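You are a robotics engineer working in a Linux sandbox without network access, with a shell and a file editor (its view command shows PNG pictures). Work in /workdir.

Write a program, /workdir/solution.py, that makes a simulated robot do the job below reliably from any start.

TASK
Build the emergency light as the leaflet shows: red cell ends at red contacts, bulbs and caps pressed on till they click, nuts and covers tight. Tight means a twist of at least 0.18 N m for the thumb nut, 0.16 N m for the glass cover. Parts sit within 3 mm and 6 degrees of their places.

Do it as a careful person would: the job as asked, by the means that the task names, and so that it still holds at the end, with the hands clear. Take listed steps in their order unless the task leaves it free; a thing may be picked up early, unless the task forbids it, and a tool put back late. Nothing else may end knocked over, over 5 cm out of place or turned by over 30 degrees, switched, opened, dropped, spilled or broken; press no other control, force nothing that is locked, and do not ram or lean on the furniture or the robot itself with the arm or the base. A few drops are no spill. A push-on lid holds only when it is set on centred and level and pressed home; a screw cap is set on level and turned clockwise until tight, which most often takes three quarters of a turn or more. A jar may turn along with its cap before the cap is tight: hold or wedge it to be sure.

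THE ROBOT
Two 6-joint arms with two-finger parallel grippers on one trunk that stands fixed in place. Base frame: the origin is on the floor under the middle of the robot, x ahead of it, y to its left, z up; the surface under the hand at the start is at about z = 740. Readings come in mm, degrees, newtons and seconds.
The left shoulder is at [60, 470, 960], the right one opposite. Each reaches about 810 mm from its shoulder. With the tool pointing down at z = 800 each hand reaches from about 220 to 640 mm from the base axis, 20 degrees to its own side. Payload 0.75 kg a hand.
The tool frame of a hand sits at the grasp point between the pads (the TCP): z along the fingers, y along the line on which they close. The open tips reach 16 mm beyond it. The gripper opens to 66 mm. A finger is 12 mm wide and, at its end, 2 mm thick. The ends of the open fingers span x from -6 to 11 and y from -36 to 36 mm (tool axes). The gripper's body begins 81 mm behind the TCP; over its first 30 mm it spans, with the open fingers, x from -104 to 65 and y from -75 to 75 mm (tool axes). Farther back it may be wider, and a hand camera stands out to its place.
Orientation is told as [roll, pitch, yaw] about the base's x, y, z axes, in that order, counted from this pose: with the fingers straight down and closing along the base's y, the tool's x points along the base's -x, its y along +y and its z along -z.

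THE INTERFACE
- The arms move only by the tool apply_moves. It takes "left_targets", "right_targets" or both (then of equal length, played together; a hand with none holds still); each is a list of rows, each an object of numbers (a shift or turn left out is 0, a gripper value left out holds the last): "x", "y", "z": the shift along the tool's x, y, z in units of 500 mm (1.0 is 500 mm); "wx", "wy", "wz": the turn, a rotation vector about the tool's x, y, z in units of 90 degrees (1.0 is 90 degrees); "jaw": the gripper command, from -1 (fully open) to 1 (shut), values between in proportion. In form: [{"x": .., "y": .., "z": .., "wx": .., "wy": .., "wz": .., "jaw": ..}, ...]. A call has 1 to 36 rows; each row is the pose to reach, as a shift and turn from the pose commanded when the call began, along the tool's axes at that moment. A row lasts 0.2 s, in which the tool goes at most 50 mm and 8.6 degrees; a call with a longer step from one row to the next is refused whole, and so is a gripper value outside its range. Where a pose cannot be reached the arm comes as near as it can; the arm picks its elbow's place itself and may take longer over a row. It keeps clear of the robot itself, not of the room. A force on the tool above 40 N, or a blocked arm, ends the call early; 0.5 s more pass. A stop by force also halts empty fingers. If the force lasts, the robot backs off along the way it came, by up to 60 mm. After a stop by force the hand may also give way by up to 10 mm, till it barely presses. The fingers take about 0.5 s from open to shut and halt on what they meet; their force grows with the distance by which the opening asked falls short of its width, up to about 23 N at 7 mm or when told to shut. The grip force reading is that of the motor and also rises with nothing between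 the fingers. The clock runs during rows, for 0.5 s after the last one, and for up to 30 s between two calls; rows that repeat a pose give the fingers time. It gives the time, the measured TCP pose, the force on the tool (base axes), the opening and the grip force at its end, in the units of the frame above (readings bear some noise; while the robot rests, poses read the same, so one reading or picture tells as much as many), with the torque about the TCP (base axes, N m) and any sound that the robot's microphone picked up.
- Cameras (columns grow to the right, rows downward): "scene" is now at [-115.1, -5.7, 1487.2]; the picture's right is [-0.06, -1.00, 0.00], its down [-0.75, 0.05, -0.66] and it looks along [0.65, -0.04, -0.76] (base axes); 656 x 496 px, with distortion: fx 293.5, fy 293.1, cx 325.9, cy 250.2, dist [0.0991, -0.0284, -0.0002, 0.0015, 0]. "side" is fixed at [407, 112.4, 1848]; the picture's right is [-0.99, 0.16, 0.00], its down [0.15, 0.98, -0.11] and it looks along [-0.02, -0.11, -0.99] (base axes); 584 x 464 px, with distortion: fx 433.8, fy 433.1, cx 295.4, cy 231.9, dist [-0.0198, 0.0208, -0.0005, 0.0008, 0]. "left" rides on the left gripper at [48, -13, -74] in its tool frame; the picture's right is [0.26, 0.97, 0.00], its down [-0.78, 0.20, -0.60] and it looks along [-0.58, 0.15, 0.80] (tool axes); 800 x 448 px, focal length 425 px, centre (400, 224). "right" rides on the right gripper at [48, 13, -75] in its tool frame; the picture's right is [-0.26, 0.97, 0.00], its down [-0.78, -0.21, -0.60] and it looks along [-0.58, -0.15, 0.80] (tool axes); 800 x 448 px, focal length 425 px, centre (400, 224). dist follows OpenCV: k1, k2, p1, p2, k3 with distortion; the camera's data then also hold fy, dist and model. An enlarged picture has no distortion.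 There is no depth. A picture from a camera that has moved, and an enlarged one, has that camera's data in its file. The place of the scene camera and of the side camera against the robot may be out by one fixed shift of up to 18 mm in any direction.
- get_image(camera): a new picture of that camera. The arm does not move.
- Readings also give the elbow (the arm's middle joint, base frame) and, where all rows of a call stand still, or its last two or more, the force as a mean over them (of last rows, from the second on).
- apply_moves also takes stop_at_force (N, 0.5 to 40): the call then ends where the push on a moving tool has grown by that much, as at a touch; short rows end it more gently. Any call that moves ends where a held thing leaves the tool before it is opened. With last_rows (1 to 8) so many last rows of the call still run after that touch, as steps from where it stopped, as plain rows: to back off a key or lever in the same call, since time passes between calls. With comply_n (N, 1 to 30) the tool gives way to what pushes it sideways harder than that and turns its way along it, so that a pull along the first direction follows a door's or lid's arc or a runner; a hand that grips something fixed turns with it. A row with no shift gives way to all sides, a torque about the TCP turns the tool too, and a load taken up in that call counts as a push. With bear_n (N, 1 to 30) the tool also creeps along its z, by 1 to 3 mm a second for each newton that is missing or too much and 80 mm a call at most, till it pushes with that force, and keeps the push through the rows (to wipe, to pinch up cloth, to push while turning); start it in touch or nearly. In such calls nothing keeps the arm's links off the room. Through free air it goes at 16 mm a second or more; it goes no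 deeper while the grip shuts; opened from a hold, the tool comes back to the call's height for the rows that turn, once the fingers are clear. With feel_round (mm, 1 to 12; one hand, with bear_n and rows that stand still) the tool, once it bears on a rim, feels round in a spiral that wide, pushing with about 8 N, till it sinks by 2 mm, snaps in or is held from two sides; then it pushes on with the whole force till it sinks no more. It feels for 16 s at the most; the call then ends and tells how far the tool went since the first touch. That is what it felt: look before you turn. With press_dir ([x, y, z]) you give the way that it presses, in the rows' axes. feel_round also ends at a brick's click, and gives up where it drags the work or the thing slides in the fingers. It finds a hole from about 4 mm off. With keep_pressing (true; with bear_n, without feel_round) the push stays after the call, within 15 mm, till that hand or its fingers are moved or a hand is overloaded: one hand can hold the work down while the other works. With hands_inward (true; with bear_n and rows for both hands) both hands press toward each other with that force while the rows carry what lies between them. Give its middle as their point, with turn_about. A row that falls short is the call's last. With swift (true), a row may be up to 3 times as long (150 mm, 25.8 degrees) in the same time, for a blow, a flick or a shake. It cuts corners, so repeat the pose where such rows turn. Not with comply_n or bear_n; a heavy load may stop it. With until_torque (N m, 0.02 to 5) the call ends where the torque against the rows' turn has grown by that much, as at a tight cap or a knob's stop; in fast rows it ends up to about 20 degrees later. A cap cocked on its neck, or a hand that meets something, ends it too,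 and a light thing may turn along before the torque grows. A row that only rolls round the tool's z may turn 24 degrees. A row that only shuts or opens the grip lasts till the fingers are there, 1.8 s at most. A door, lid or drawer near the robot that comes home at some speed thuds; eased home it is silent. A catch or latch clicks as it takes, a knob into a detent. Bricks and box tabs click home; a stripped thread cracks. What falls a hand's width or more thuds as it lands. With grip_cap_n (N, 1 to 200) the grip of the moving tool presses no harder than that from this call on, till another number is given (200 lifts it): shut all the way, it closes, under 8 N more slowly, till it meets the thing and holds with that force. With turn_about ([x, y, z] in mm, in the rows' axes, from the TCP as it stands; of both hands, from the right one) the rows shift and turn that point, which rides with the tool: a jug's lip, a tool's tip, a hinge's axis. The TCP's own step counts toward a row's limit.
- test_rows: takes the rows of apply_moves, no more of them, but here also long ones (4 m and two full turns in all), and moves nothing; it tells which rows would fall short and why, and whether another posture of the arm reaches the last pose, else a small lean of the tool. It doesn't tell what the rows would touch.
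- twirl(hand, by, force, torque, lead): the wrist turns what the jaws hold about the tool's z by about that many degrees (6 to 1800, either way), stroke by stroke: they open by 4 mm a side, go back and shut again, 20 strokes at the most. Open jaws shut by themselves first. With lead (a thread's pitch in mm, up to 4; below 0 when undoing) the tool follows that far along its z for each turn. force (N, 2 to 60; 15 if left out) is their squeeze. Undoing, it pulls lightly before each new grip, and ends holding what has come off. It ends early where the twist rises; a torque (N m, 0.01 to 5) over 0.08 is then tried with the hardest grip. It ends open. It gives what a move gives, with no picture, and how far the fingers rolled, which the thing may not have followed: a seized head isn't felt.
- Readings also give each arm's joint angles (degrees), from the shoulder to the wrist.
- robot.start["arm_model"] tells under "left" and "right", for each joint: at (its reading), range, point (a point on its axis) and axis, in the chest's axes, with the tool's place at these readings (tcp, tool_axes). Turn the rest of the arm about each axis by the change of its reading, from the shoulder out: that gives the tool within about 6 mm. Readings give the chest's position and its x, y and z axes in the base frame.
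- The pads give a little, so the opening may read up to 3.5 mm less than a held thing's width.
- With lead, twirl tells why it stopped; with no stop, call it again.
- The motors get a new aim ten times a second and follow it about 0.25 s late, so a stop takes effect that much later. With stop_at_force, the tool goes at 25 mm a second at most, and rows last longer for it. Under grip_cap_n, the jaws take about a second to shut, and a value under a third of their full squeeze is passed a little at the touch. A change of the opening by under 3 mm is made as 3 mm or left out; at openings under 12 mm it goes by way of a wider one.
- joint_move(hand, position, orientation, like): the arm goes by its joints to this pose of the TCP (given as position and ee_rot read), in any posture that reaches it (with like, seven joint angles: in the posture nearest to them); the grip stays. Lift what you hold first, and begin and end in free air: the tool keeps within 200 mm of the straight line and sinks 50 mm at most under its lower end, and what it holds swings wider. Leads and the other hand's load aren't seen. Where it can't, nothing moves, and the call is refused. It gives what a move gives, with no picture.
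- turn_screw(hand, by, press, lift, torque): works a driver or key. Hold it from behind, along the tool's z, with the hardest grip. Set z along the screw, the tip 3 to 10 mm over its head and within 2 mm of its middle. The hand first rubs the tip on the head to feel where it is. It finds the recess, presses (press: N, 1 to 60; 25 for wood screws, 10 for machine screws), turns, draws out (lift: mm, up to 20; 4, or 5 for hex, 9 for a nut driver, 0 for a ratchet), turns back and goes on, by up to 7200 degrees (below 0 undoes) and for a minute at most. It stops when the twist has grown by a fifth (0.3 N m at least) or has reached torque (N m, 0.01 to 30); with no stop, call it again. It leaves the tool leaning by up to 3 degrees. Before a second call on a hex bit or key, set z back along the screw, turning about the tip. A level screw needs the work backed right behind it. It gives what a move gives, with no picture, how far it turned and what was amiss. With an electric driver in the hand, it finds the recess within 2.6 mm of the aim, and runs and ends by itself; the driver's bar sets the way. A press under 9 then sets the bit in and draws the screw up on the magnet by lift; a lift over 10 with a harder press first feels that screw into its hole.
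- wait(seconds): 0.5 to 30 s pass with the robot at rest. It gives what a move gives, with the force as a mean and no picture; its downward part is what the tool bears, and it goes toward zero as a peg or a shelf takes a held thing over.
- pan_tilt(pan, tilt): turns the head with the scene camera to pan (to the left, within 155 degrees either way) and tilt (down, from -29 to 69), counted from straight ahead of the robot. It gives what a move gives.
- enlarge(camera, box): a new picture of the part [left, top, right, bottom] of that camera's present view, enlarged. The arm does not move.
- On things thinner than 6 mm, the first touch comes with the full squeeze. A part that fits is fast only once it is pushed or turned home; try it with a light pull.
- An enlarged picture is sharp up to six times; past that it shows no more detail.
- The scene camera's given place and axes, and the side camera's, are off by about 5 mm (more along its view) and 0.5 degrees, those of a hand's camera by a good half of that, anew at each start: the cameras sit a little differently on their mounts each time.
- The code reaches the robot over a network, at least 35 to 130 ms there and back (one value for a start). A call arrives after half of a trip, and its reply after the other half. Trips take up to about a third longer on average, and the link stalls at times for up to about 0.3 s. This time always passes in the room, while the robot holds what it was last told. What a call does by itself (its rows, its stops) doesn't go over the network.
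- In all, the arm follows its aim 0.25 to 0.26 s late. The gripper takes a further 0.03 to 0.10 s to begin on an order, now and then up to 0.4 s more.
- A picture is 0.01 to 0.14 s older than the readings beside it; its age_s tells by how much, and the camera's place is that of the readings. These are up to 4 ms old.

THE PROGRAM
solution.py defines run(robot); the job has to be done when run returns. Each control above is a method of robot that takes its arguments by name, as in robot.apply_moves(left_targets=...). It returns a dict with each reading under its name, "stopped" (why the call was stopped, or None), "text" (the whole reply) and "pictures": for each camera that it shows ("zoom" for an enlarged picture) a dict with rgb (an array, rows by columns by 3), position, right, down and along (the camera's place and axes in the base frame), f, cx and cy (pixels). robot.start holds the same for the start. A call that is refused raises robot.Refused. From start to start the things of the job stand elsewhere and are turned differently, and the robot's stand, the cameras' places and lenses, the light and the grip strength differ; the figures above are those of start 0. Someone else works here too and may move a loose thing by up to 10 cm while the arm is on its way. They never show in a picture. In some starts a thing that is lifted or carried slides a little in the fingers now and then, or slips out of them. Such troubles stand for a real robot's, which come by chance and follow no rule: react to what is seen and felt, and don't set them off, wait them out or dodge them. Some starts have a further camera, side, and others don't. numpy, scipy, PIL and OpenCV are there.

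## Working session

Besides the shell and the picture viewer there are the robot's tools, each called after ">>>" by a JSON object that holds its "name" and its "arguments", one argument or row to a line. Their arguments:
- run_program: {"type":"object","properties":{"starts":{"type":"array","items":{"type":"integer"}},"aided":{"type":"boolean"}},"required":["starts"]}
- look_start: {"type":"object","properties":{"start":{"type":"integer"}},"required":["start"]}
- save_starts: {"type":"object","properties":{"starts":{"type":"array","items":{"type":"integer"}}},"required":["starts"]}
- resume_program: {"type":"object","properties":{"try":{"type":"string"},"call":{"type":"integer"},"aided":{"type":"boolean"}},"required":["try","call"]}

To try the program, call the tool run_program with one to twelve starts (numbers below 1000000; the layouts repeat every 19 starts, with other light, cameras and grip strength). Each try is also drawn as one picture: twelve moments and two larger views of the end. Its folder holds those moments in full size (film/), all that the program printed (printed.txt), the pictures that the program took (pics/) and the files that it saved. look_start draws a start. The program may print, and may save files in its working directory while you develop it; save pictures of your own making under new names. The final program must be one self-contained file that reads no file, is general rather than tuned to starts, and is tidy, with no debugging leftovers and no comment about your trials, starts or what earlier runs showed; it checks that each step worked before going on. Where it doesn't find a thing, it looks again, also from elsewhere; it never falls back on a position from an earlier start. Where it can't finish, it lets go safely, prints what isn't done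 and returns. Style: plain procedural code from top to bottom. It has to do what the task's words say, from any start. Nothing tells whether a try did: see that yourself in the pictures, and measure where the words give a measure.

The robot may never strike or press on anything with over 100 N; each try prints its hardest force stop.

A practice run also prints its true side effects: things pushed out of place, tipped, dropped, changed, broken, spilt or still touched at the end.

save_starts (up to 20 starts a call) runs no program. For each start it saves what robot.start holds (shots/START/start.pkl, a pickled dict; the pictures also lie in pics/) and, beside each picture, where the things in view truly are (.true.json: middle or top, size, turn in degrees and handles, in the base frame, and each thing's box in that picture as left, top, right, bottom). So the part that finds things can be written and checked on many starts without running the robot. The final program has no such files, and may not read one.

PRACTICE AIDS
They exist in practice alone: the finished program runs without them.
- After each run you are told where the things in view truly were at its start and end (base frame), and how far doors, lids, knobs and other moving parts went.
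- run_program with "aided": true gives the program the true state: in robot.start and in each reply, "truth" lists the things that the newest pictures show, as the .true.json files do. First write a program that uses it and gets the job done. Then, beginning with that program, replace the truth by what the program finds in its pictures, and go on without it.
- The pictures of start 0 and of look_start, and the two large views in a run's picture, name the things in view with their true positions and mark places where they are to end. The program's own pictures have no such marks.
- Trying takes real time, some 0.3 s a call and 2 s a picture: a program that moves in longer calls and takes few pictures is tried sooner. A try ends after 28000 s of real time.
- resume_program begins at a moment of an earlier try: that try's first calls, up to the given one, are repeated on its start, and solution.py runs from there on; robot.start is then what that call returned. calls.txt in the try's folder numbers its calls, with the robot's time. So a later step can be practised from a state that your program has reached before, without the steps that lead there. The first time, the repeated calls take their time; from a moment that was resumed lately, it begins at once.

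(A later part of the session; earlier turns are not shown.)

>>> {"name": "run_program", "arguments": {
  "starts": [166,167,168,169,170,171,172,173,174,175,176,177]
}}

```text
start 166: the program ran to its end; ended at 1453 s after 831 calls; force stops 0; side effects: none; picture: runs/074_start166/film.png
truly, at the start (base frame, mm): emergency light housing middle [537.0, 112.0, 770.0], turned -93.0 degrees; battery cell middle [669.0, 478.0, 749.0], turned -65.0 degrees; battery cell middle [534.0, 383.0, 754.0], turned 6.0 degrees; battery cell middle [538.0, 342.0, 754.0], turned 6.0 degrees; battery cell middle [416.0, 329.0, 749.0], turned -24.0 degrees; charger module middle [505.0, 526.0, 754.0], turned 145.0 degrees; mains terminal middle [616.0, 332.0, 749.0], turned 49.0 degrees; surge module middle [351.0, 403.0, 752.0], turned -132.0 degrees; front plate middle [340.0, 124.0, 765.0], turned -91.0 degrees; spot reflector middle [361.0, -288.0, 757.0], turned 166.0 degrees; spot reflector middle [449.0, -271.0, 757.0], turned -7.0 degrees; thumb nut middle [426.0, 409.0, 752.0], turned -107.0 degrees; spot bulb middle [507.0, -125.0, 753.0], turned -54.0 degrees; glass cover middle [609.0, -112.0, 760.0], turned -49.0 degrees; thumb nut middle [332.0, 345.0, 752.0], turned -114.0 degrees; spot bulb middle [556.0, -186.0, 753.0], turned -84.0 degrees
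truly, at the end (base frame, mm): emergency light housing middle [434.0, 190.0, 770.0], turned -99.0 degrees; battery cell middle [443.0, 242.0, 761.0], turned 171.0 degrees; battery cell middle [448.0, 275.0, 761.0], turned -9.0 degrees; battery cell middle [432.0, 177.0, 761.0], turned 171.0 degrees; battery cell middle [438.0, 210.0, 761.0], turned -9.0 degrees; charger module middle [427.0, 145.0, 766.0], turned 81.0 degrees; mains terminal middle [395.0, 113.0, 761.0], turned 81.0 degrees; surge module middle [448.0, 104.0, 764.0], turned 81.0 degrees; front plate middle [433.0, 192.0, 797.0], turned -99.0 degrees; spot reflector middle [424.0, 131.0, 805.0], turned -9.0 degrees; spot reflector middle [444.0, 253.0, 805.0], turned 58.0 degrees; thumb nut middle [412.0, 62.0, 800.0], turned -164.0 degrees; spot bulb middle [444.0, 253.0, 801.0], turned 10.0 degrees; glass cover middle [444.0, 253.0, 808.0], turned 170.0 degrees; thumb nut middle [455.0, 319.0, 800.0], turned -126.0 degrees; spot bulb middle [423.0, 130.0, 801.0], turned -33.0 degrees
Trying again: the red cap is not where it was.
The emergency light is built.

start 167: the program ran to its end; ended at 1401 s after 864 calls; force stops 0; side effects: none; picture: runs/074_start167/film.png
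truly, at the start (base frame, mm): emergency light housing middle [510.0, 126.0, 770.0], turned -93.0 degrees; battery cell middle [423.0, 472.0, 749.0], turned 174.0 degrees; battery cell middle [623.0, 454.0, 754.0], turned -2.0 degrees; battery cell middle [622.0, 412.0, 754.0], turned -2.0 degrees; battery cell middle [558.0, 339.0, 749.0], turned -91.0 degrees; charger module middle [591.0, 588.0, 754.0], turned -18.0 degrees; mains terminal middle [393.0, 381.0, 749.0], turned 112.0 degrees; surge module middle [380.0, 566.0, 752.0], turned 165.0 degrees; front plate middle [352.0, 154.0, 765.0], turned -93.0 degrees; spot reflector middle [500.0, -168.0, 757.0], turned 120.0 degrees; spot reflector middle [389.0, -195.0, 757.0], turned 69.0 degrees; thumb nut middle [314.0, 375.0, 752.0], turned -105.0 degrees; spot bulb middle [328.0, -40.0, 753.0], turned -69.0 degrees; glass cover middle [452.0, -85.0, 760.0], turned -102.0 degrees; thumb nut middle [348.0, 445.0, 752.0], turned 120.0 degrees; spot bulb middle [375.0, -114.0, 753.0], turned -53.0 degrees
truly, at the end (base frame, mm): emergency light housing middle [497.0, 207.0, 770.0], turned -109.0 degrees; battery cell middle [514.0, 257.0, 761.0], turned 161.0 degrees; battery cell middle [525.0, 289.0, 761.0], turned -19.0 degrees; battery cell middle [493.0, 194.0, 761.0], turned 161.0 degrees; battery cell middle [504.0, 226.0, 761.0], turned -19.0 degrees; charger module middle [482.0, 164.0, 766.0], turned -109.0 degrees; mains terminal middle [446.0, 137.0, 761.0], turned 71.0 degrees; surge module middle [496.0, 120.0, 764.0], turned 71.0 degrees; front plate middle [496.0, 207.0, 797.0], turned -109.0 degrees; spot reflector middle [475.0, 148.0, 805.0], turned 173.0 degrees; spot reflector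 middle [516.0, 266.0, 805.0], turned 116.0 degrees; thumb nut middle [455.0, 84.0, 800.0], turned -164.0 degrees; spot bulb middle [516.0, 266.0, 801.0], turned -29.0 degrees; glass cover middle [516.0, 266.0, 808.0], turned -139.0 degrees; thumb nut middle [539.0, 330.0, 800.0], turned 92.0 degrees; spot bulb middle [476.0, 148.0, 801.0], turned -12.0 degrees
Trying again: the fingers do not get round the bulb.
Trying again: something has slipped out of the left hand.
The emergency light is built.

start 168: the program ran to its end; ended at 1360 s after 841 calls; force stops 0; side effects: none; picture: runs/074_start168/film.png
truly, at the start (base frame, mm): emergency light housing middle [475.0, 100.0, 770.0], turned -90.0 degrees; battery cell middle [408.0, 541.0, 749.0], turned 180.0 degrees; battery cell middle [511.0, 396.0, 754.0], turned -27.0 degrees; battery cell middle [492.0, 359.0, 754.0], turned -27.0 degrees; battery cell middle [363.0, 339.0, 749.0], turned 164.0 degrees; charger module middle [377.0, 270.0, 754.0], turned 98.0 degrees; mains terminal middle [358.0, 486.0, 749.0], turned 59.0 degrees; surge module middle [584.0, 161.0, 752.0], turned -137.0 degrees; front plate middle [304.0, 91.0, 765.0], turned -89.0 degrees; spot reflector middle [263.0, -171.0, 757.0], turned -19.0 degrees; spot reflector middle [582.0, -118.0, 757.0], turned 104.0 degrees; thumb nut middle [247.0, 296.0, 752.0], turned -92.0 degrees; spot bulb middle [405.0, -119.0, 753.0], turned 11.0 degrees; glass cover middle [476.0, -176.0, 760.0], turned 22.0 degrees; thumb nut middle [264.0, 366.0, 752.0], turned -65.0 degrees; spot bulb middle [340.0, -99.0, 753.0], turned -158.0 degrees
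truly, at the end (base frame, mm): emergency light housing middle [410.0, 152.0, 770.0], turned -84.0 degrees; battery cell middle [405.0, 205.0, 761.0], turned -174.0 degrees; battery cell middle [408.0, 172.0, 761.0], turned 6.0 degrees; battery cell middle [402.0, 237.0, 761.0], turned 6.0 degrees; battery cell middle [412.0, 139.0, 761.0], turned -174.0 degrees; charger module middle [415.0, 106.0, 766.0], turned 96.0 degrees; mains terminal middle [392.0, 67.0, 761.0], turned -84.0 degrees; surge module middle [445.0, 73.0, 764.0], turned -84.0 degrees; front plate middle [409.0, 153.0, 797.0], turned -84.0 degrees; spot reflector middle [402.0, 215.0, 805.0], turned -143.0 degrees; spot reflector middle [415.0, 91.0, 805.0], turned 125.0 degrees; thumb nut middle [397.0, 282.0, 800.0], turned -133.0 degrees; spot bulb middle [403.0, 215.0, 801.0], turned 46.0 degrees; glass cover middle [403.0, 215.0, 808.0], turned 154.0 degrees; thumb nut middle [422.0, 23.0, 800.0], turned -122.0 degrees; spot bulb middle [415.0, 92.0, 801.0], turned -137.0 degrees
The emergency light is built.

start 169: the program ran to its end; ended at 1443 s after 862 calls; force stops 0; side effects: none; picture: runs/074_start169/film.png
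truly, at the start (base frame, mm): emergency light housing middle [456.0, 77.0, 770.0], turned -92.0 degrees; battery cell middle [368.0, 457.0, 749.0], turned 26.0 degrees; battery cell middle [475.0, 382.0, 754.0], turned 3.0 degrees; battery cell middle [477.0, 340.0, 754.0], turned 3.0 degrees; battery cell middle [625.0, 192.0, 749.0], turned 94.0 degrees; charger module middle [413.0, 360.0, 754.0], turned 8.0 degrees; mains terminal middle [615.0, 463.0, 749.0], turned -147.0 degrees; surge module middle [361.0, 578.0, 752.0], turned 0.0 degrees; front plate middle [298.0, 156.0, 765.0], turned -90.0 degrees; spot reflector middle [473.0, -167.0, 757.0], turned -88.0 degrees; spot reflector middle [398.0, -181.0, 757.0], turned 1.0 degrees; thumb nut middle [315.0, 342.0, 752.0], turned 154.0 degrees; spot bulb middle [354.0, -47.0, 753.0], turned -75.0 degrees; glass cover middle [575.0, -15.0, 760.0], turned -59.0 degrees; thumb nut middle [256.0, 435.0, 752.0], turned 161.0 degrees; spot bulb middle [593.0, -126.0, 753.0], turned 9.0 degrees
truly, at the end (base frame, mm): emergency light housing middle [414.0, 125.0, 770.0], turned -99.0 degrees; battery cell middle [428.0, 210.0, 761.0], turned -9.0 degrees; battery cell middle [418.0, 144.0, 761.0], turned -9.0 degrees; battery cell middle [412.0, 112.0, 761.0], turned 171.0 degrees; battery cell middle [423.0, 177.0, 761.0], turned 171.0 degrees; charger module middle [407.0, 79.0, 766.0], turned 81.0 degrees; mains terminal middle [376.0, 47.0, 761.0], turned -99.0 degrees; surge module middle [429.0, 38.0, 764.0], turned 81.0 degrees; front plate middle [414.0, 126.0, 797.0], turned -98.0 degrees; spot reflector middle [406.0, 64.0, 805.0], turned -43.0 degrees; spot reflector middle [423.0, 187.0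, 805.0], turned 42.0 degrees; thumb nut middle [434.0, 254.0, 800.0], turned 70.0 degrees; spot bulb middle [405.0, 65.0, 801.0], turned -69.0 degrees; glass cover middle [424.0, 187.0, 808.0], turned 174.0 degrees; thumb nut middle [394.0, -3.0, 800.0], turned 153.0 degrees; spot bulb middle [424.0, 187.0, 801.0], turned 60.0 degrees
Trying again: the thumb nut has turned in the fingers.
Trying again: the thumb nut has turned in the fingers.
The emergency light is built.

start 170: the program ran to its end; ended at 1358 s after 823 calls; force stops 0; side effects: none; picture: runs/074_start170/film.png
truly, at the start (base frame, mm): emergency light housing middle [416.0, 54.0, 770.0], turned -90.0 degrees; battery cell middle [545.0, 459.0, 749.0], turned 68.0 degrees; battery cell middle [362.0, 373.0, 754.0], turned 7.0 degrees; battery cell middle [367.0, 331.0, 754.0], turned 7.0 degrees; battery cell middle [500.0, 269.0, 749.0], turned -3.0 degrees; charger module middle [418.0, 572.0, 754.0], turned -123.0 degrees; mains terminal middle [255.0, 505.0, 749.0], turned -12.0 degrees; surge module middle [572.0, 292.0, 752.0], turned -92.0 degrees; front plate middle [244.0, 114.0, 765.0], turned -87.0 degrees; spot reflector middle [531.0, 127.0, 757.0], turned -38.0 degrees; spot reflector middle [444.0, -236.0, 757.0], turned 27.0 degrees; thumb nut middle [296.0, 298.0, 752.0], turned -19.0 degrees; spot bulb middle [340.0, -135.0, 753.0], turned -73.0 degrees; glass cover middle [477.0, -156.0, 760.0], turned 109.0 degrees; thumb nut middle [220.0, 381.0, 752.0], turned -62.0 degrees; spot bulb middle [396.0, -159.0, 753.0], turned 90.0 degrees
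truly, at the end (base frame, mm): emergency light housing middle [393.0, 77.0, 770.0], turned -95.0 degrees; battery cell middle [397.0, 129.0, 761.0], turned 175.0 degrees; battery cell middle [401.0, 163.0, 761.0], turned -5.0 degrees; battery cell middle [392.0, 64.0, 761.0], turned 176.0 degrees; battery cell middle [396.0, 96.0, 761.0], turned -5.0 degrees; charger module middle [389.0, 31.0, 766.0], turned -95.0 degrees; mains terminal middle [360.0, -4.0, 761.0], turned 85.0 degrees; surge module middle [414.0, -9.0, 764.0], turned -95.0 degrees; front plate middle [394.0, 76.0, 797.0], turned -95.0 degrees; spot reflector middle [389.0, 14.0, 805.0], turned -47.0 degrees; spot reflector middle [400.0, 138.0, 805.0], turned -113.0 degrees; thumb nut middle [404.0, 206.0, 800.0], turned -33.0 degrees; spot bulb middle [389.0, 14.0, 801.0], turned -57.0 degrees; glass cover middle [389.0, 14.0, 808.0], turned 60.0 degrees; thumb nut middle [382.0, -53.0, 800.0], turned -154.0 degrees; spot bulb middle [399.0, 137.0, 801.0], turned 130.0 degrees
Trying again: the thumb nut is not where it was.
The emergency light is built.

start 171: the program ran to its end; ended at 1234 s after 738 calls; force stops 0; side effects: none; picture: runs/074_start171/film.png
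truly, at the start (base frame, mm): emergency light housing middle [493.0, -6.0, 770.0], turned -102.0 degrees; battery cell middle [331.0, 426.0, 749.0], turned 174.0 degrees; battery cell middle [500.0, 296.0, 754.0], turned 0.0 degrees; battery cell middle [500.0, 254.0, 754.0], turned 0.0 degrees; battery cell middle [341.0, 189.0, 749.0], turned -2.0 degrees; charger module middle [246.0, 323.0, 754.0], turned -158.0 degrees; mains terminal middle [286.0, 251.0, 749.0], turned -81.0 degrees; surge module middle [566.0, 391.0, 752.0], turned 28.0 degrees; front plate middle [280.0, -9.0, 765.0], turned -88.0 degrees; spot reflector middle [345.0, -327.0, 757.0], turned -176.0 degrees; spot reflector middle [535.0, -324.0, 757.0], turned 98.0 degrees; thumb nut middle [269.0, 176.0, 752.0], turned 88.0 degrees; spot bulb middle [363.0, -193.0, 753.0], turned -20.0 degrees; glass cover middle [487.0, -219.0, 760.0], turned -73.0 degrees; thumb nut middle [325.0, 338.0, 752.0], turned 99.0 degrees; spot bulb middle [269.0, -227.0, 753.0], turned -85.0 degrees
truly, at the end (base frame, mm): emergency light housing middle [397.0, 45.0, 770.0], turned -102.0 degrees; battery cell middle [408.0, 97.0, 761.0], turned 168.0 degrees; battery cell middle [415.0, 129.0, 761.0], turned -12.0 degrees; battery cell middle [395.0, 32.0, 761.0], turned 168.0 degrees; battery cell middle [402.0, 65.0, 761.0], turned -12.0 degrees; charger module middle [388.0, 0.0, 766.0], turned 79.0 degrees; mains terminal middle [355.0, -31.0, 761.0], turned 78.0 degrees; surge module middle [408.0, -41.0, 764.0], turned 78.0 degrees; front plate middle [398.0, 45.0, 797.0], turned -102.0 degrees; spot reflector middle [412.0, 106.0, 805.0], turned 53.0 degrees; spot reflector middle [387.0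, -16.0, 805.0], turned 137.0 degrees; thumb nut middle [371.0, -82.0, 800.0], turned -32.0 degrees; spot bulb middle [386.0, -15.0, 801.0], turned -17.0 degrees; glass cover middle [386.0, -15.0, 808.0], turned 121.0 degrees; thumb nut middle [423.0, 173.0, 800.0], turned 76.0 degrees; spot bulb middle [411.0, 106.0, 801.0], turned 113.0 degrees
The emergency light is built.

start 172: the program ran to its end; ended at 1540 s after 895 calls; force stops 0; side effects: none; picture: runs/074_start172/film.png
truly, at the start (base frame, mm): emergency light housing middle [478.0, 46.0, 770.0], turned -89.0 degrees; battery cell middle [683.0, 334.0, 749.0], turned -18.0 degrees; battery cell middle [564.0, 333.0, 749.0], turned -71.0 degrees; battery cell middle [483.0, 309.0, 754.0], turned 3.0 degrees; battery cell middle [607.0, 246.0, 749.0], turned -139.0 degrees; charger module middle [409.0, 254.0, 754.0], turned -24.0 degrees; mains terminal middle [330.0, 414.0, 749.0], turned -162.0 degrees; surge module middle [344.0, 474.0, 752.0], turned -78.0 degrees; front plate middle [285.0, 72.0, 765.0], turned -97.0 degrees; spot reflector middle [277.0, -319.0, 757.0], turned 168.0 degrees; spot reflector middle [494.0, -348.0, 757.0], turned -72.0 degrees; thumb nut middle [321.0, 267.0, 752.0], turned -153.0 degrees; spot bulb middle [386.0, -156.0, 753.0], turned -83.0 degrees; glass cover middle [496.0, -169.0, 760.0], turned -69.0 degrees; thumb nut middle [238.0, 348.0, 752.0], turned -166.0 degrees; spot bulb middle [422.0, -253.0, 753.0], turned -129.0 degrees
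truly, at the end (base frame, mm): emergency light housing middle [422.0, 85.0, 770.0], turned -94.0 degrees; battery cell middle [422.0, 72.0, 761.0], turned 176.0 degrees; battery cell middle [423.0, 105.0, 761.0], turned -4.0 degrees; battery cell middle [429.0, 170.0, 761.0], turned -4.0 degrees; battery cell middle [426.0, 137.0, 761.0], turned 176.0 degrees; charger module middle [419.0, 39.0, 766.0], turned 86.0 degrees; mains terminal middle [390.0, 4.0, 761.0], turned 86.0 degrees; surge module middle [444.0, 0.0, 764.0], turned -94.0 degrees; front plate middle [423.0, 84.0, 797.0], turned -94.0 degrees; spot reflector middle [427.0, 145.0, 805.0], turned -164.0 degrees; spot reflector middle [418.0, 23.0, 805.0], turned -46.0 degrees; thumb nut middle [431.0, 215.0, 800.0], turned 172.0 degrees; spot bulb middle [418.0, 22.0, 801.0], turned -42.0 degrees; glass cover middle [427.0, 146.0, 808.0], turned -24.0 degrees; thumb nut middle [412.0, -45.0, 800.0], turned -141.0 degrees; spot bulb middle [427.0, 146.0, 801.0], turned -73.0 degrees
Trying again: the thumb nut has turned in the fingers.
The emergency light is built.

start 173: the program ran to its end; ended at 1586 s after 810 calls; force stops 0; side effects: none; picture: runs/074_start173/film.png
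truly, at the start (base frame, mm): emergency light housing middle [456.0, 18.0, 770.0], turned -95.0 degrees; battery cell middle [540.0, 309.0, 749.0], turned -148.0 degrees; battery cell middle [449.0, 356.0, 754.0], turned -1.0 degrees; battery cell middle [448.0, 314.0, 754.0], turned -1.0 degrees; battery cell middle [558.0, 212.0, 749.0], turned 94.0 degrees; charger module middle [365.0, 413.0, 754.0], turned 173.0 degrees; mains terminal middle [350.0, 253.0, 749.0], turned 118.0 degrees; surge module middle [321.0, 354.0, 752.0], turned -98.0 degrees; front plate middle [245.0, 28.0, 765.0], turned -98.0 degrees; spot reflector middle [575.0, -169.0, 757.0], turned -129.0 degrees; spot reflector middle [281.0, -370.0, 757.0], turned 80.0 degrees; thumb nut middle [279.0, 228.0, 752.0], turned 68.0 degrees; spot bulb middle [388.0, -167.0, 753.0], turned -30.0 degrees; glass cover middle [402.0, -250.0, 760.0], turned 73.0 degrees; thumb nut middle [241.0, 357.0, 752.0], turned 114.0 degrees; spot bulb middle [286.0, -186.0, 753.0], turned -89.0 degrees
truly, at the end (base frame, mm): emergency light housing middle [390.0, 83.0, 770.0], turned -96.0 degrees; battery cell middle [395.0, 136.0, 761.0], turned 174.0 degrees; battery cell middle [392.0, 103.0, 761.0], turned -6.0 degrees; battery cell middle [399.0, 168.0, 761.0], turned -6.0 degrees; battery cell middle [388.0, 69.0, 761.0], turned 174.0 degrees; charger module middle [385.0, 37.0, 766.0], turned -96.0 degrees; mains terminal middle [355.0, 2.0, 761.0], turned 84.0 degrees; surge module middle [409.0, -2.0, 764.0], turned 84.0 degrees; front plate middle [391.0, 82.0, 797.0], turned -96.0 degrees; spot reflector middle [385.0, 21.0, 805.0], turned -104.0 degrees; spot reflector middle [398.0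, 145.0, 805.0], turned -117.0 degrees; thumb nut middle [403.0, 212.0, 800.0], turned 60.0 degrees; spot bulb middle [397.0, 144.0, 801.0], turned -95.0 degrees; glass cover middle [397.0, 144.0, 808.0], turned 106.0 degrees; thumb nut middle [376.0, -47.0, 800.0], turned 125.0 degrees; spot bulb middle [385.0, 21.0, 801.0], turned -79.0 degrees
The emergency light is built.

start 174: the program ran to its end; ended at 1562 s after 896 calls; force stops 0; side effects: none; picture: runs/074_start174/film.png
truly, at the start (base frame, mm): emergency light housing middle [425.0, -50.0, 770.0], turned -90.0 degrees; battery cell middle [366.0, 320.0, 749.0], turned -97.0 degrees; battery cell middle [218.0, 149.0, 749.0], turned 12.0 degrees; battery cell middle [465.0, 244.0, 754.0], turned 2.0 degrees; battery cell middle [467.0, 202.0, 754.0], turned 2.0 degrees; charger module middle [541.0, -23.0, 754.0], turned 92.0 degrees; mains terminal middle [523.0, 19.0, 749.0], turned -78.0 degrees; surge module middle [538.0, 221.0, 752.0], turned 27.0 degrees; front plate middle [273.0, -37.0, 765.0], turned -95.0 degrees; spot reflector middle [556.0, -118.0, 757.0], turned -171.0 degrees; spot reflector middle [318.0, -410.0, 757.0], turned 74.0 degrees; thumb nut middle [321.0, 152.0, 752.0], turned 75.0 degrees; spot bulb middle [369.0, -235.0, 753.0], turned -12.0 degrees; glass cover middle [529.0, -292.0, 760.0], turned -25.0 degrees; thumb nut middle [260.0, 206.0, 752.0], turned 104.0 degrees; spot bulb middle [444.0, -268.0, 753.0], turned -88.0 degrees
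truly, at the end (base frame, mm): emergency light housing middle [372.0, -39.0, 770.0], turned -100.0 degrees; battery cell middle [380.0, 13.0, 761.0], turned 170.0 degrees; battery cell middle [370.0, -53.0, 761.0], turned 170.0 degrees; battery cell middle [375.0, -20.0, 761.0], turned -10.0 degrees; battery cell middle [386.0, 45.0, 761.0], turned -10.0 degrees; charger module middle [364.0, -84.0, 766.0], turned 80.0 degrees; mains terminal middle [332.0, -116.0, 761.0], turned 80.0 degrees; surge module middle [386.0, -125.0, 764.0], turned 80.0 degrees; front plate middle [371.0, -39.0, 797.0], turned -100.0 degrees; spot reflector middle [382.0, 23.0, 805.0], turned -150.0 degrees; spot reflector middle [360.0, -99.0, 805.0], turned 110.0 degrees; thumb nut middle [394.0, 89.0, 800.0], turned 10.0 degrees; spot bulb middle [381.0, 22.0, 801.0], turned 9.0 degrees; glass cover middle [381.0, 22.0, 808.0], turned 174.0 degrees; thumb nut middle [350.0, -168.0, 800.0], turned 46.0 degrees; spot bulb middle [360.0, -100.0, 801.0], turned -69.0 degrees
Trying again: the charger module does not stand in its pocket.
The emergency light is built.

start 175: the program ran to its end; ended at 1427 s after 838 calls; force stops 0; side effects: none; picture: runs/074_start175/film.png
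truly, at the start (base frame, mm): emergency light housing middle [484.0, 87.0, 770.0], turned -88.0 degrees; battery cell middle [427.0, 463.0, 749.0], turned -94.0 degrees; battery cell middle [490.0, 357.0, 754.0], turned 7.0 degrees; battery cell middle [496.0, 315.0, 754.0], turned 7.0 degrees; battery cell middle [414.0, 281.0, 749.0], turned -75.0 degrees; charger module middle [532.0, 511.0, 754.0], turned 62.0 degrees; mains terminal middle [272.0, 443.0, 749.0], turned 51.0 degrees; surge module middle [349.0, 407.0, 752.0], turned -66.0 degrees; front plate middle [311.0, 109.0, 765.0], turned -93.0 degrees; spot reflector middle [472.0, -110.0, 757.0], turned -166.0 degrees; spot reflector middle [255.0, -263.0, 757.0], turned -136.0 degrees; thumb nut middle [401.0, 385.0, 752.0], turned 14.0 degrees; spot bulb middle [359.0, -74.0, 753.0], turned -134.0 degrees; glass cover middle [566.0, -127.0, 760.0], turned -69.0 degrees; thumb nut middle [330.0, 317.0, 752.0], turned -95.0 degrees; spot bulb middle [383.0, -139.0, 753.0], turned -139.0 degrees
truly, at the end (base frame, mm): emergency light housing middle [441.0, 107.0, 770.0], turned -86.0 degrees; battery cell middle [437.0, 160.0, 761.0], turned -176.0 degrees; battery cell middle [441.0, 127.0, 761.0], turned 4.0 degrees; battery cell middle [443.0, 94.0, 761.0], turned -176.0 degrees; battery cell middle [435.0, 193.0, 761.0], turned 4.0 degrees; charger module middle [445.0, 61.0, 766.0], turned 94.0 degrees; mains terminal middle [422.0, 22.0, 761.0], turned -86.0 degrees; surge module middle [476.0, 26.0, 764.0], turned -86.0 degrees; front plate middle [442.0, 106.0, 797.0], turned -86.0 degrees; spot reflector middle [446.0, 44.0, 805.0], turned -162.0 degrees; spot reflector middle [437.0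, 167.0, 805.0], turned -66.0 degrees; thumb nut middle [432.0, 237.0, 800.0], turned -29.0 degrees; spot bulb middle [437.0, 168.0, 801.0], turned -115.0 degrees; glass cover middle [447.0, 45.0, 808.0], turned 153.0 degrees; thumb nut middle [451.0, -22.0, 800.0], turned 90.0 degrees; spot bulb middle [447.0, 45.0, 801.0], turned 179.0 degrees
Trying again: the thumb nut is not where it was.
Trying again: something has slipped out of the left hand.
The emergency light is built.

start 176: the program ran to its end; ended at 1351 s after 822 calls; force stops 0; side effects: none; picture: runs/074_start176/film.png
truly, at the start (base frame, mm): emergency light housing middle [416.0, 4.0, 770.0], turned -90.0 degrees; battery cell middle [576.0, 342.0, 749.0], turned 63.0 degrees; battery cell middle [463.0, 289.0, 754.0], turned 9.0 degrees; battery cell middle [470.0, 248.0, 754.0], turned 9.0 degrees; battery cell middle [539.0, 232.0, 749.0], turned -73.0 degrees; charger module middle [324.0, 207.0, 754.0], turned 161.0 degrees; mains terminal middle [386.0, 259.0, 749.0], turned -8.0 degrees; surge module middle [249.0, 299.0, 752.0], turned -29.0 degrees; front plate middle [234.0, -50.0, 765.0], turned -97.0 degrees; spot reflector middle [265.0, -336.0, 757.0], turned 53.0 degrees; spot reflector middle [493.0, -322.0, 757.0], turned -40.0 degrees; thumb nut middle [324.0, 276.0, 752.0], turned -89.0 degrees; spot bulb middle [357.0, -222.0, 753.0], turned 70.0 degrees; glass cover middle [569.0, -231.0, 760.0], turned -31.0 degrees; thumb nut middle [344.0, 355.0, 752.0], turned -160.0 degrees; spot bulb middle [338.0, -297.0, 753.0], turned 144.0 degrees
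truly, at the end (base frame, mm): emergency light housing middle [362.0, -34.0, 770.0], turned -95.0 degrees; battery cell middle [367.0, 19.0, 761.0], turned 175.0 degrees; battery cell middle [364.0, -14.0, 761.0], turned -5.0 degrees; battery cell middle [370.0, 52.0, 761.0], turned -5.0 degrees; charger module middle [359.0, -79.0, 766.0], turned 85.0 degrees; mains terminal middle [330.0, -114.0, 761.0], turned -95.0 degrees; surge module middle [383.0, -118.0, 764.0], turned -95.0 degrees; front plate middle [363.0, -34.0, 797.0], turned -95.0 degrees; spot reflector middle [368.0, 28.0, 805.0], turned -55.0 degrees; spot reflector middle [358.0, -95.0, 805.0], turned -6.0 degrees; thumb nut middle [351.0, -163.0, 800.0], turned 129.0 degrees; spot bulb middle [368.0, 28.0, 801.0], turned 50.0 degrees; glass cover middle [368.0, 28.0, 808.0], turned -177.0 degrees; thumb nut middle [373.0, 96.0, 800.0], turned 168.0 degrees; spot bulb middle [357.0, -95.0, 801.0], turned 169.0 degrees; glass cover middle [357.0, -95.0, 808.0], turned -25.0 degrees
Trying again: something has slipped out of the left hand.
Trying again: something has slipped out of the left hand.
The emergency light is built.

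start 177: the program ran to its end; ended at 1594 s after 912 calls; force stops 1, the hardest at 40 N; side effects: none; picture: runs/074_start177/film.png
truly, at the start (base frame, mm): emergency light housing middle [516.0, 120.0, 770.0], turned -89.0 degrees; battery cell middle [560.0, 438.0, 754.0], turned -9.0 degrees; battery cell middle [741.0, 378.0, 749.0], turned -79.0 degrees; battery cell middle [547.0, 355.0, 754.0], turned -9.0 degrees; battery cell middle [631.0, 295.0, 749.0], turned 100.0 degrees; charger module middle [423.0, 375.0, 754.0], turned 22.0 degrees; mains terminal middle [301.0, 533.0, 749.0], turned -155.0 degrees; surge module middle [551.0, 573.0, 752.0], turned -119.0 degrees; front plate middle [334.0, 134.0, 765.0], turned -86.0 degrees; spot reflector middle [545.0, -233.0, 757.0], turned 93.0 degrees; spot reflector middle [438.0, -292.0, 757.0], turned 148.0 degrees; thumb nut middle [479.0, 325.0, 752.0], turned -108.0 degrees; spot bulb middle [350.0, -53.0, 753.0], turned 176.0 degrees; glass cover middle [599.0, -128.0, 760.0], turned -175.0 degrees; thumb nut middle [365.0, 388.0, 752.0], turned -111.0 degrees; spot bulb middle [466.0, -135.0, 753.0], turned 14.0 degrees
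truly, at the end (base frame, mm): emergency light housing middle [478.0, 191.0, 770.0], turned -92.0 degrees; battery cell middle [481.0, 277.0, 761.0], turned -2.0 degrees; battery cell middle [478.0, 178.0, 761.0], turned 178.0 degrees; battery cell middle [479.0, 210.0, 761.0], turned -2.0 degrees; battery cell middle [480.0, 244.0, 761.0], turned 178.0 degrees; charger module middle [477.0, 144.0, 766.0], turned 88.0 degrees; mains terminal middle [449.0, 108.0, 761.0], turned -92.0 degrees; surge module middle [503.0, 106.0, 764.0], turned -92.0 degrees; front plate middle [479.0, 191.0, 797.0], turned -92.0 degrees; spot reflector middle [477.0, 129.0, 805.0], turned 156.0 degrees; spot reflector middle [480.0, 253.0, 805.0], turned -142.0 degrees; thumb nut middle [474.0, 61.0, 800.0], turned 21.0 degrees; spot bulb middle [477.0, 129.0, 801.0], turned -141.0 degrees; glass cover middle [477.0, 129.0, 808.0], turned 77.0 degrees; thumb nut middle [483.0, 321.0, 800.0], turned -148.0 degrees; spot bulb middle [481.0, 253.0, 801.0], turned 72.0 degrees
The emergency light is built.
```

```bash
cd /workdir && export OMP_NUM_THREADS=1 && cat dev/ends.py && cat dev/last.py && cat dev/sh.py && ls runs/074_start176 && ls runs/074_start176/pics | wc -l && ls runs/074_start176/film && grep -n -i "held\|thud\|heard" runs/074_start176/calls.txt | head -20
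```

```text
import sys, glob, os
import numpy as np
from PIL import Image, ImageDraw
runs = sorted(glob.glob(f'/workdir/runs/{sys.argv[1]}_start*'))
W, H = 480, 270
sheet = Image.new('RGB', (W * 3, H * ((len(runs) + 2) // 3)))
for i, r in enumerate(runs):
    im = Image.open(sorted(glob.glob(r + '/film/*.png'))[-1]).convert('RGB')
    a = np.array(im).astype(int)
    m = (a[..., 0] > 130) & (a[..., 0] - a[..., 2] > 90) & (a[..., 1] > 70)
    m[:150] = False; m[:, :220] = False; m[:, 420:] = False
    ys, xs = np.nonzero(m)
    cx, cy = (int(np.median(xs)), int(np.median(ys))) if len(xs) else (320, 180)
    im = im.crop((cx - 80, cy - 45, cx + 80, cy + 45)).resize((W, H), Image.LANCZOS)
    ImageDraw.Draw(im).text((4, 4), os.path.basename(r), fill=(255, 0, 0))
    sheet.paste(im, (i % 3 * W, i // 3 * H))
sheet.save('/workdir/v.png')
import sys, glob, os
from PIL import Image, ImageDraw
runs = sorted(glob.glob(f'/workdir/runs/{sys.argv[1]}_start*'))
W, H = 480, 269
sheet = Image.new('RGB', (W * 3, H * ((len(runs) + 2) // 3)))
for i, r in enumerate(runs):
    ps = sorted(glob.glob(r + '/pics/*_left.png') + glob.glob(r + '/pics/*_right.png'), key=lambda p: int(os.path.basename(p).split('_')[0]))
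    im = Image.open(ps[-1]).convert('RGB').resize((W, H), Image.LANCZOS)
    ImageDraw.Draw(im).text((4, 4), os.path.basename(r) + ' ' + os.path.basename(ps[-1]), fill=(255, 255, 0))
    sheet.paste(im, (i % 3 * W, i // 3 * H))
sheet.save('/workdir/v.png')
import sys; sys.path.insert(0,'/workdir/dev')
from dv import *
run=sys.argv[1]; ns=[int(a) for a in sys.argv[2:] if a.isdigit()]
fs=sorted(glob.glob(f'/workdir/runs/{run}/p*.pkl')); ps=[load(f) for f in fs if (int(f[-8:-4]) in ns if len(ns)!=2 else ns[0]<=int(f[-8:-4])<=ns[1])]
sheet([p['rgb'] for p in ps],'/workdir/v.png',2 if len(ps)<=6 else 3,1. if len(ps)<=4 else .8 if len(ps)<=6 else .6,[p['file'][-8:-4]+p['cam'] for p in ps])
calls.txt
film
film.png
pics
printed.txt
solution.py
366
00_0s.png
01_47s.png
02_90s.png
03_157s.png
04_216s.png
05_316s.png
06_452s.png
07_622s.png
08_876s.png
09_1024s.png
10_1200s.png
11_1351s.png
```

View /workdir/runs/074_start176/film.png

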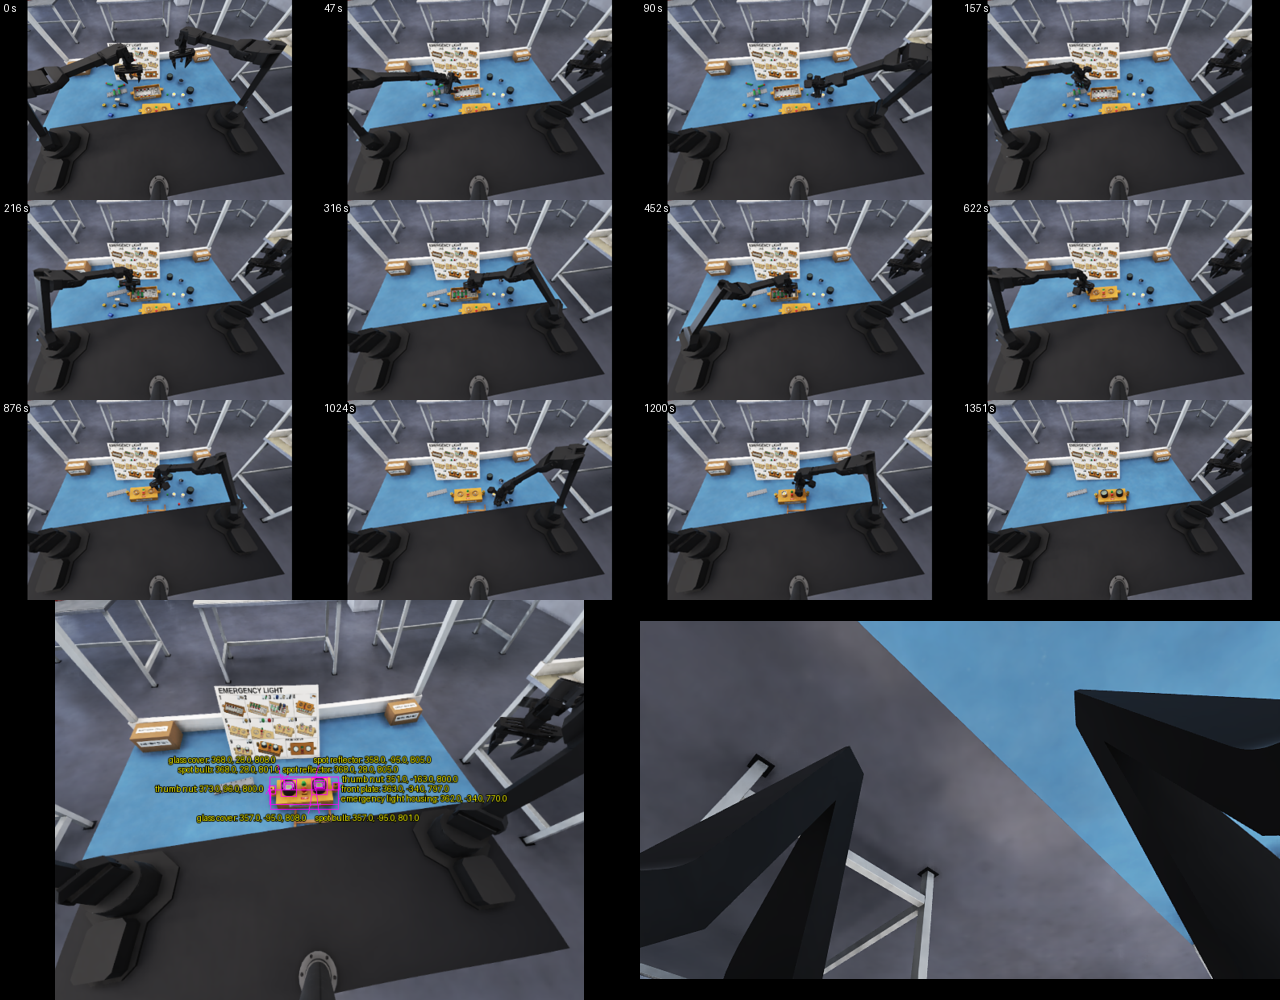

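```bash
cd /workdir && export OMP_NUM_THREADS=1 && ls runs/074_start176/pics/*.png | sed 's/.*\///' | tr '\n' ' ' | cut -c1-3000; echo; head -5 runs/074_start176/calls.txt; grep -n "get_image" runs/074_start176/calls.txt | awk 'NR>55 && NR<100' | cut -c1-100
```

```text
000_left.png 000_right.png 000_scene.png 000_side.png 004_zoom.png 005_zoom.png 006_zoom.png 007_zoom.png 008_zoom.png 009_zoom.png 012_left.png 015_left.png 017_left.png 020_left.png 023_left.png 026_left.png 028_left.png 031_left.png 033_left.png 038_right.png 041_right.png 044_right.png 046_right.png 049_right.png 052_right.png 054_right.png 057_right.png 059_right.png 062_zoom.png 063_zoom.png 064_zoom.png 065_zoom.png 066_zoom.png 067_zoom.png 070_left.png 083_left.png 087_left.png 092_left.png 096_left.png 099_left.png 105_left.png 108_left.png 115_left.png 119_left.png 121_left.png 127_left.png 131_left.png 137_left.png 142_left.png 144_left.png 150_left.png 154_left.png 160_left.png 163_left.png 167_left.png 173_left.png 177_left.png 182_left.png 185_left.png 197_right.png 202_right.png 205_right.png 207_right.png 215_right.png 223_left.png 228_left.png 232_left.png 234_left.png 242_right.png 251_left.png 263_zoom.png 264_zoom.png 265_zoom.png 266_zoom.png 267_zoom.png 268_zoom.png 270_left.png 275_left.png 279_left.png 282_left.png 287_left.png 293_left.png 304_right.png 315_left.png 317_left.png 325_left.png 329_left.png 332_left.png 337_left.png 340_zoom.png 341_zoom.png 342_zoom.png 343_zoom.png 344_zoom.png 345_zoom.png 347_left.png 355_left.png 357_left.png 360_left.png 366_left.png 375_left.png 380_left.png 386_left.png 391_left.png 396_left.png 402_left.png 408_left.png 450_left.png 457_left.png 478_left.png 484_left.png 491_zoom.png 492_zoom.png 493_zoom.png 494_zoom.png 495_zoom.png 496_zoom.png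 498_left.png 500_left.png 502_left.png 505_left.png 507_left.png 511_left.png 517_left.png 521_left.png 533_right.png 539_right.png 542_right.png 544_right.png 551_right.png 557_right.png 562_right.png 569_right.png 574_right.png 579_right.png 586_right.png 592_right.png 618_right.png 632_right.png 636_right.png 644_right.png 648_right.png 651_right.png 660_right.png 670_right.png 673_right.png 675_right.png 682_right.png 695_right.png 698_right.png 703_right.png 706_right.png 708_right.png 719_right.png 725_right.png 729_right.png 732_right.png 740_right.png 745_right.png 748_right.png 750_right.png 755_right.png 758_right.png 763_right.png 767_right.png 769_right.png 775_right.png 777_right.png 782_right.png 785_right.png 787_right.png 795_right.png 801_right.png 806_right.png 812_right.png 823_right.png 830_right.png 833_right.png 835_right.png 842_right.png 848_right.png 853_right.png 860_right.png 

1 5.0 s apply_moves
2 8.8 s apply_moves
3 8.8 s enlarge
4 8.9 s enlarge
5 9.0 s enlarge
241:241 413.5 s get_image
245:245 418.4 s get_image
247:247 419.9 s get_image
252:252 425.4 s get_image
258:258 431.9 s get_image
268:268 468.3 s get_image
278:278 488.3 s get_image
280:280 490.3 s get_image
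288:288 498.9 s get_image
291:291 502.8 s get_image
294:294 504.9 s get_image
299:299 511.2 s get_image
309:309 524.8 s get_image
316:316 532.2 s get_image
318:318 534.4 s get_image
321:321 536.7 s get_image
327:327 548.5 s get_image
335:335 564.1 s get_image
340:340 576.9 s get_image
345:345 589.4 s get_image
350:350 601.9 s get_image
355:355 613.9 s get_image
360:360 625.1 s get_image
366:366 642.0 s get_image
407:407 685.6 s get_image
413:413 692.4 s get_image
434:434 717.4 s get_image
440:440 723.4 s get_image
453:453 737.7 s get_image
455:455 742.0 s get_image
457:457 745.1 s get_image
460:460 755.0 s get_image
462:462 758.5 s get_image
465:465 792.5 s get_image
471:471 798.6 s get_image
475:475 803.6 s get_image
487:487 826.5 s get_image
492:492 831.6 s get_image
495:495 835.0 s get_image
497:497 836.5 s get_image
504:504 848.1 s get_image
510:510 861.1 s get_image
515:515 873.1 s get_image
521:521 884.5 s get_image
```

```bash
cd /workdir && python - <<'E'
from PIL import Image, ImageDraw
names=['185_left','304_right','315_left','317_left']
sheet=Image.new('RGB',(1600,896))
for i,n in enumerate(names):
    im=Image.open(f'runs/074_start176/pics/{n}.png').convert('RGB'); ImageDraw.Draw(im).text((4,4),n,fill=(255,255,0))
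    sheet.paste(im,(i%2*800,i//2*448))
sheet.save('v.png')
E
```

```text
(no output)
```

View /workdir/v.png

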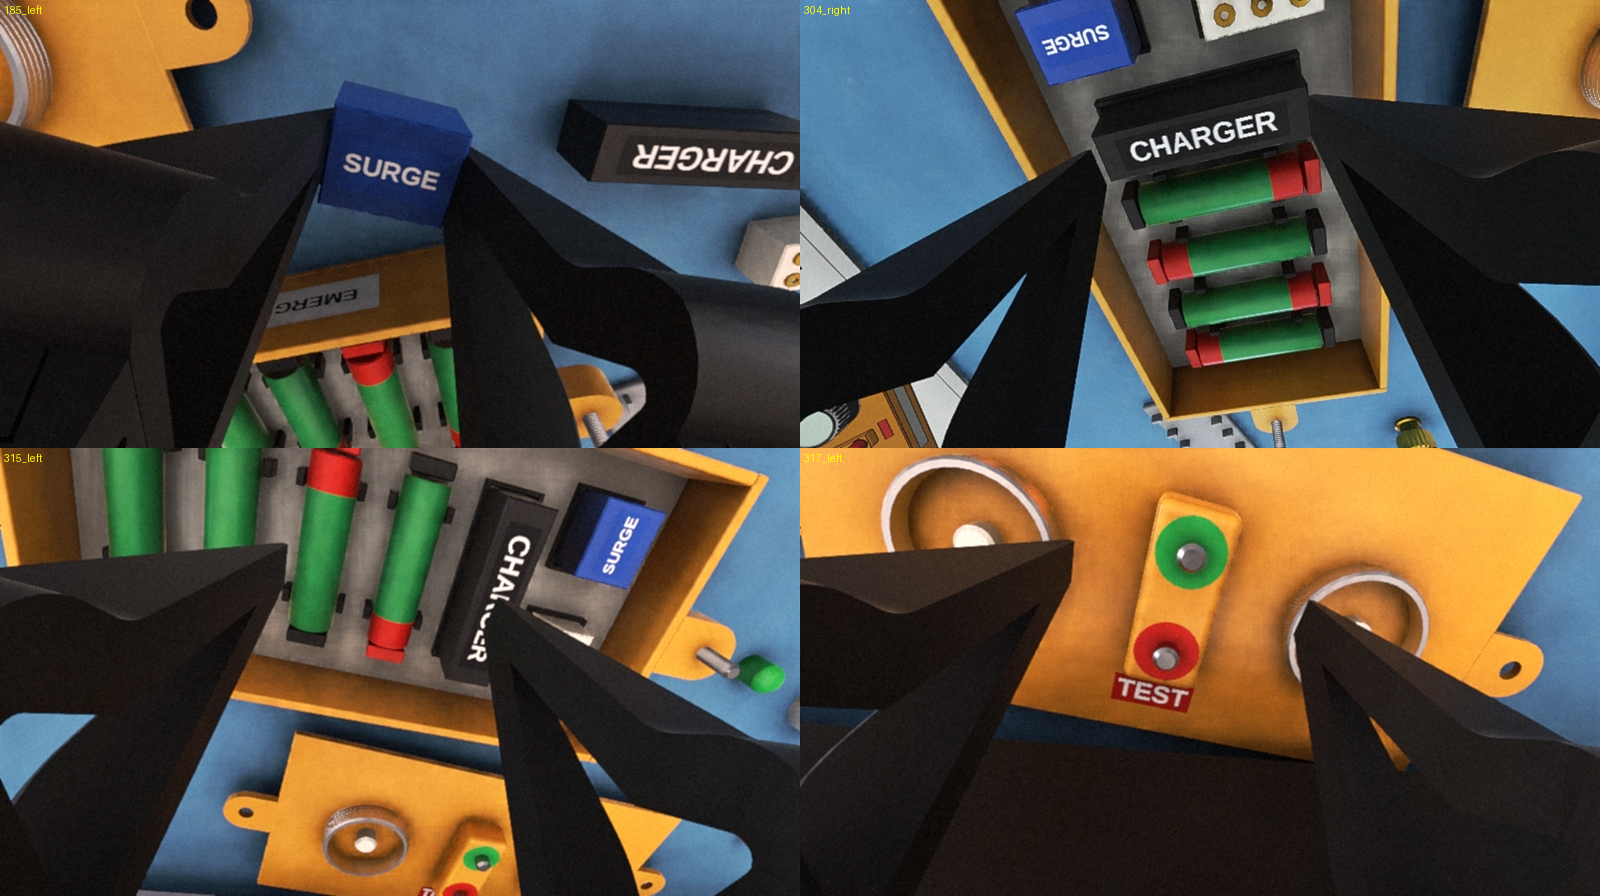

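```bash
cd /workdir && export OMP_NUM_THREADS=1 && python dev/ends.py 074 && cp v.png v1.png && python dev/last.py 074
```

```text
(no output)
```

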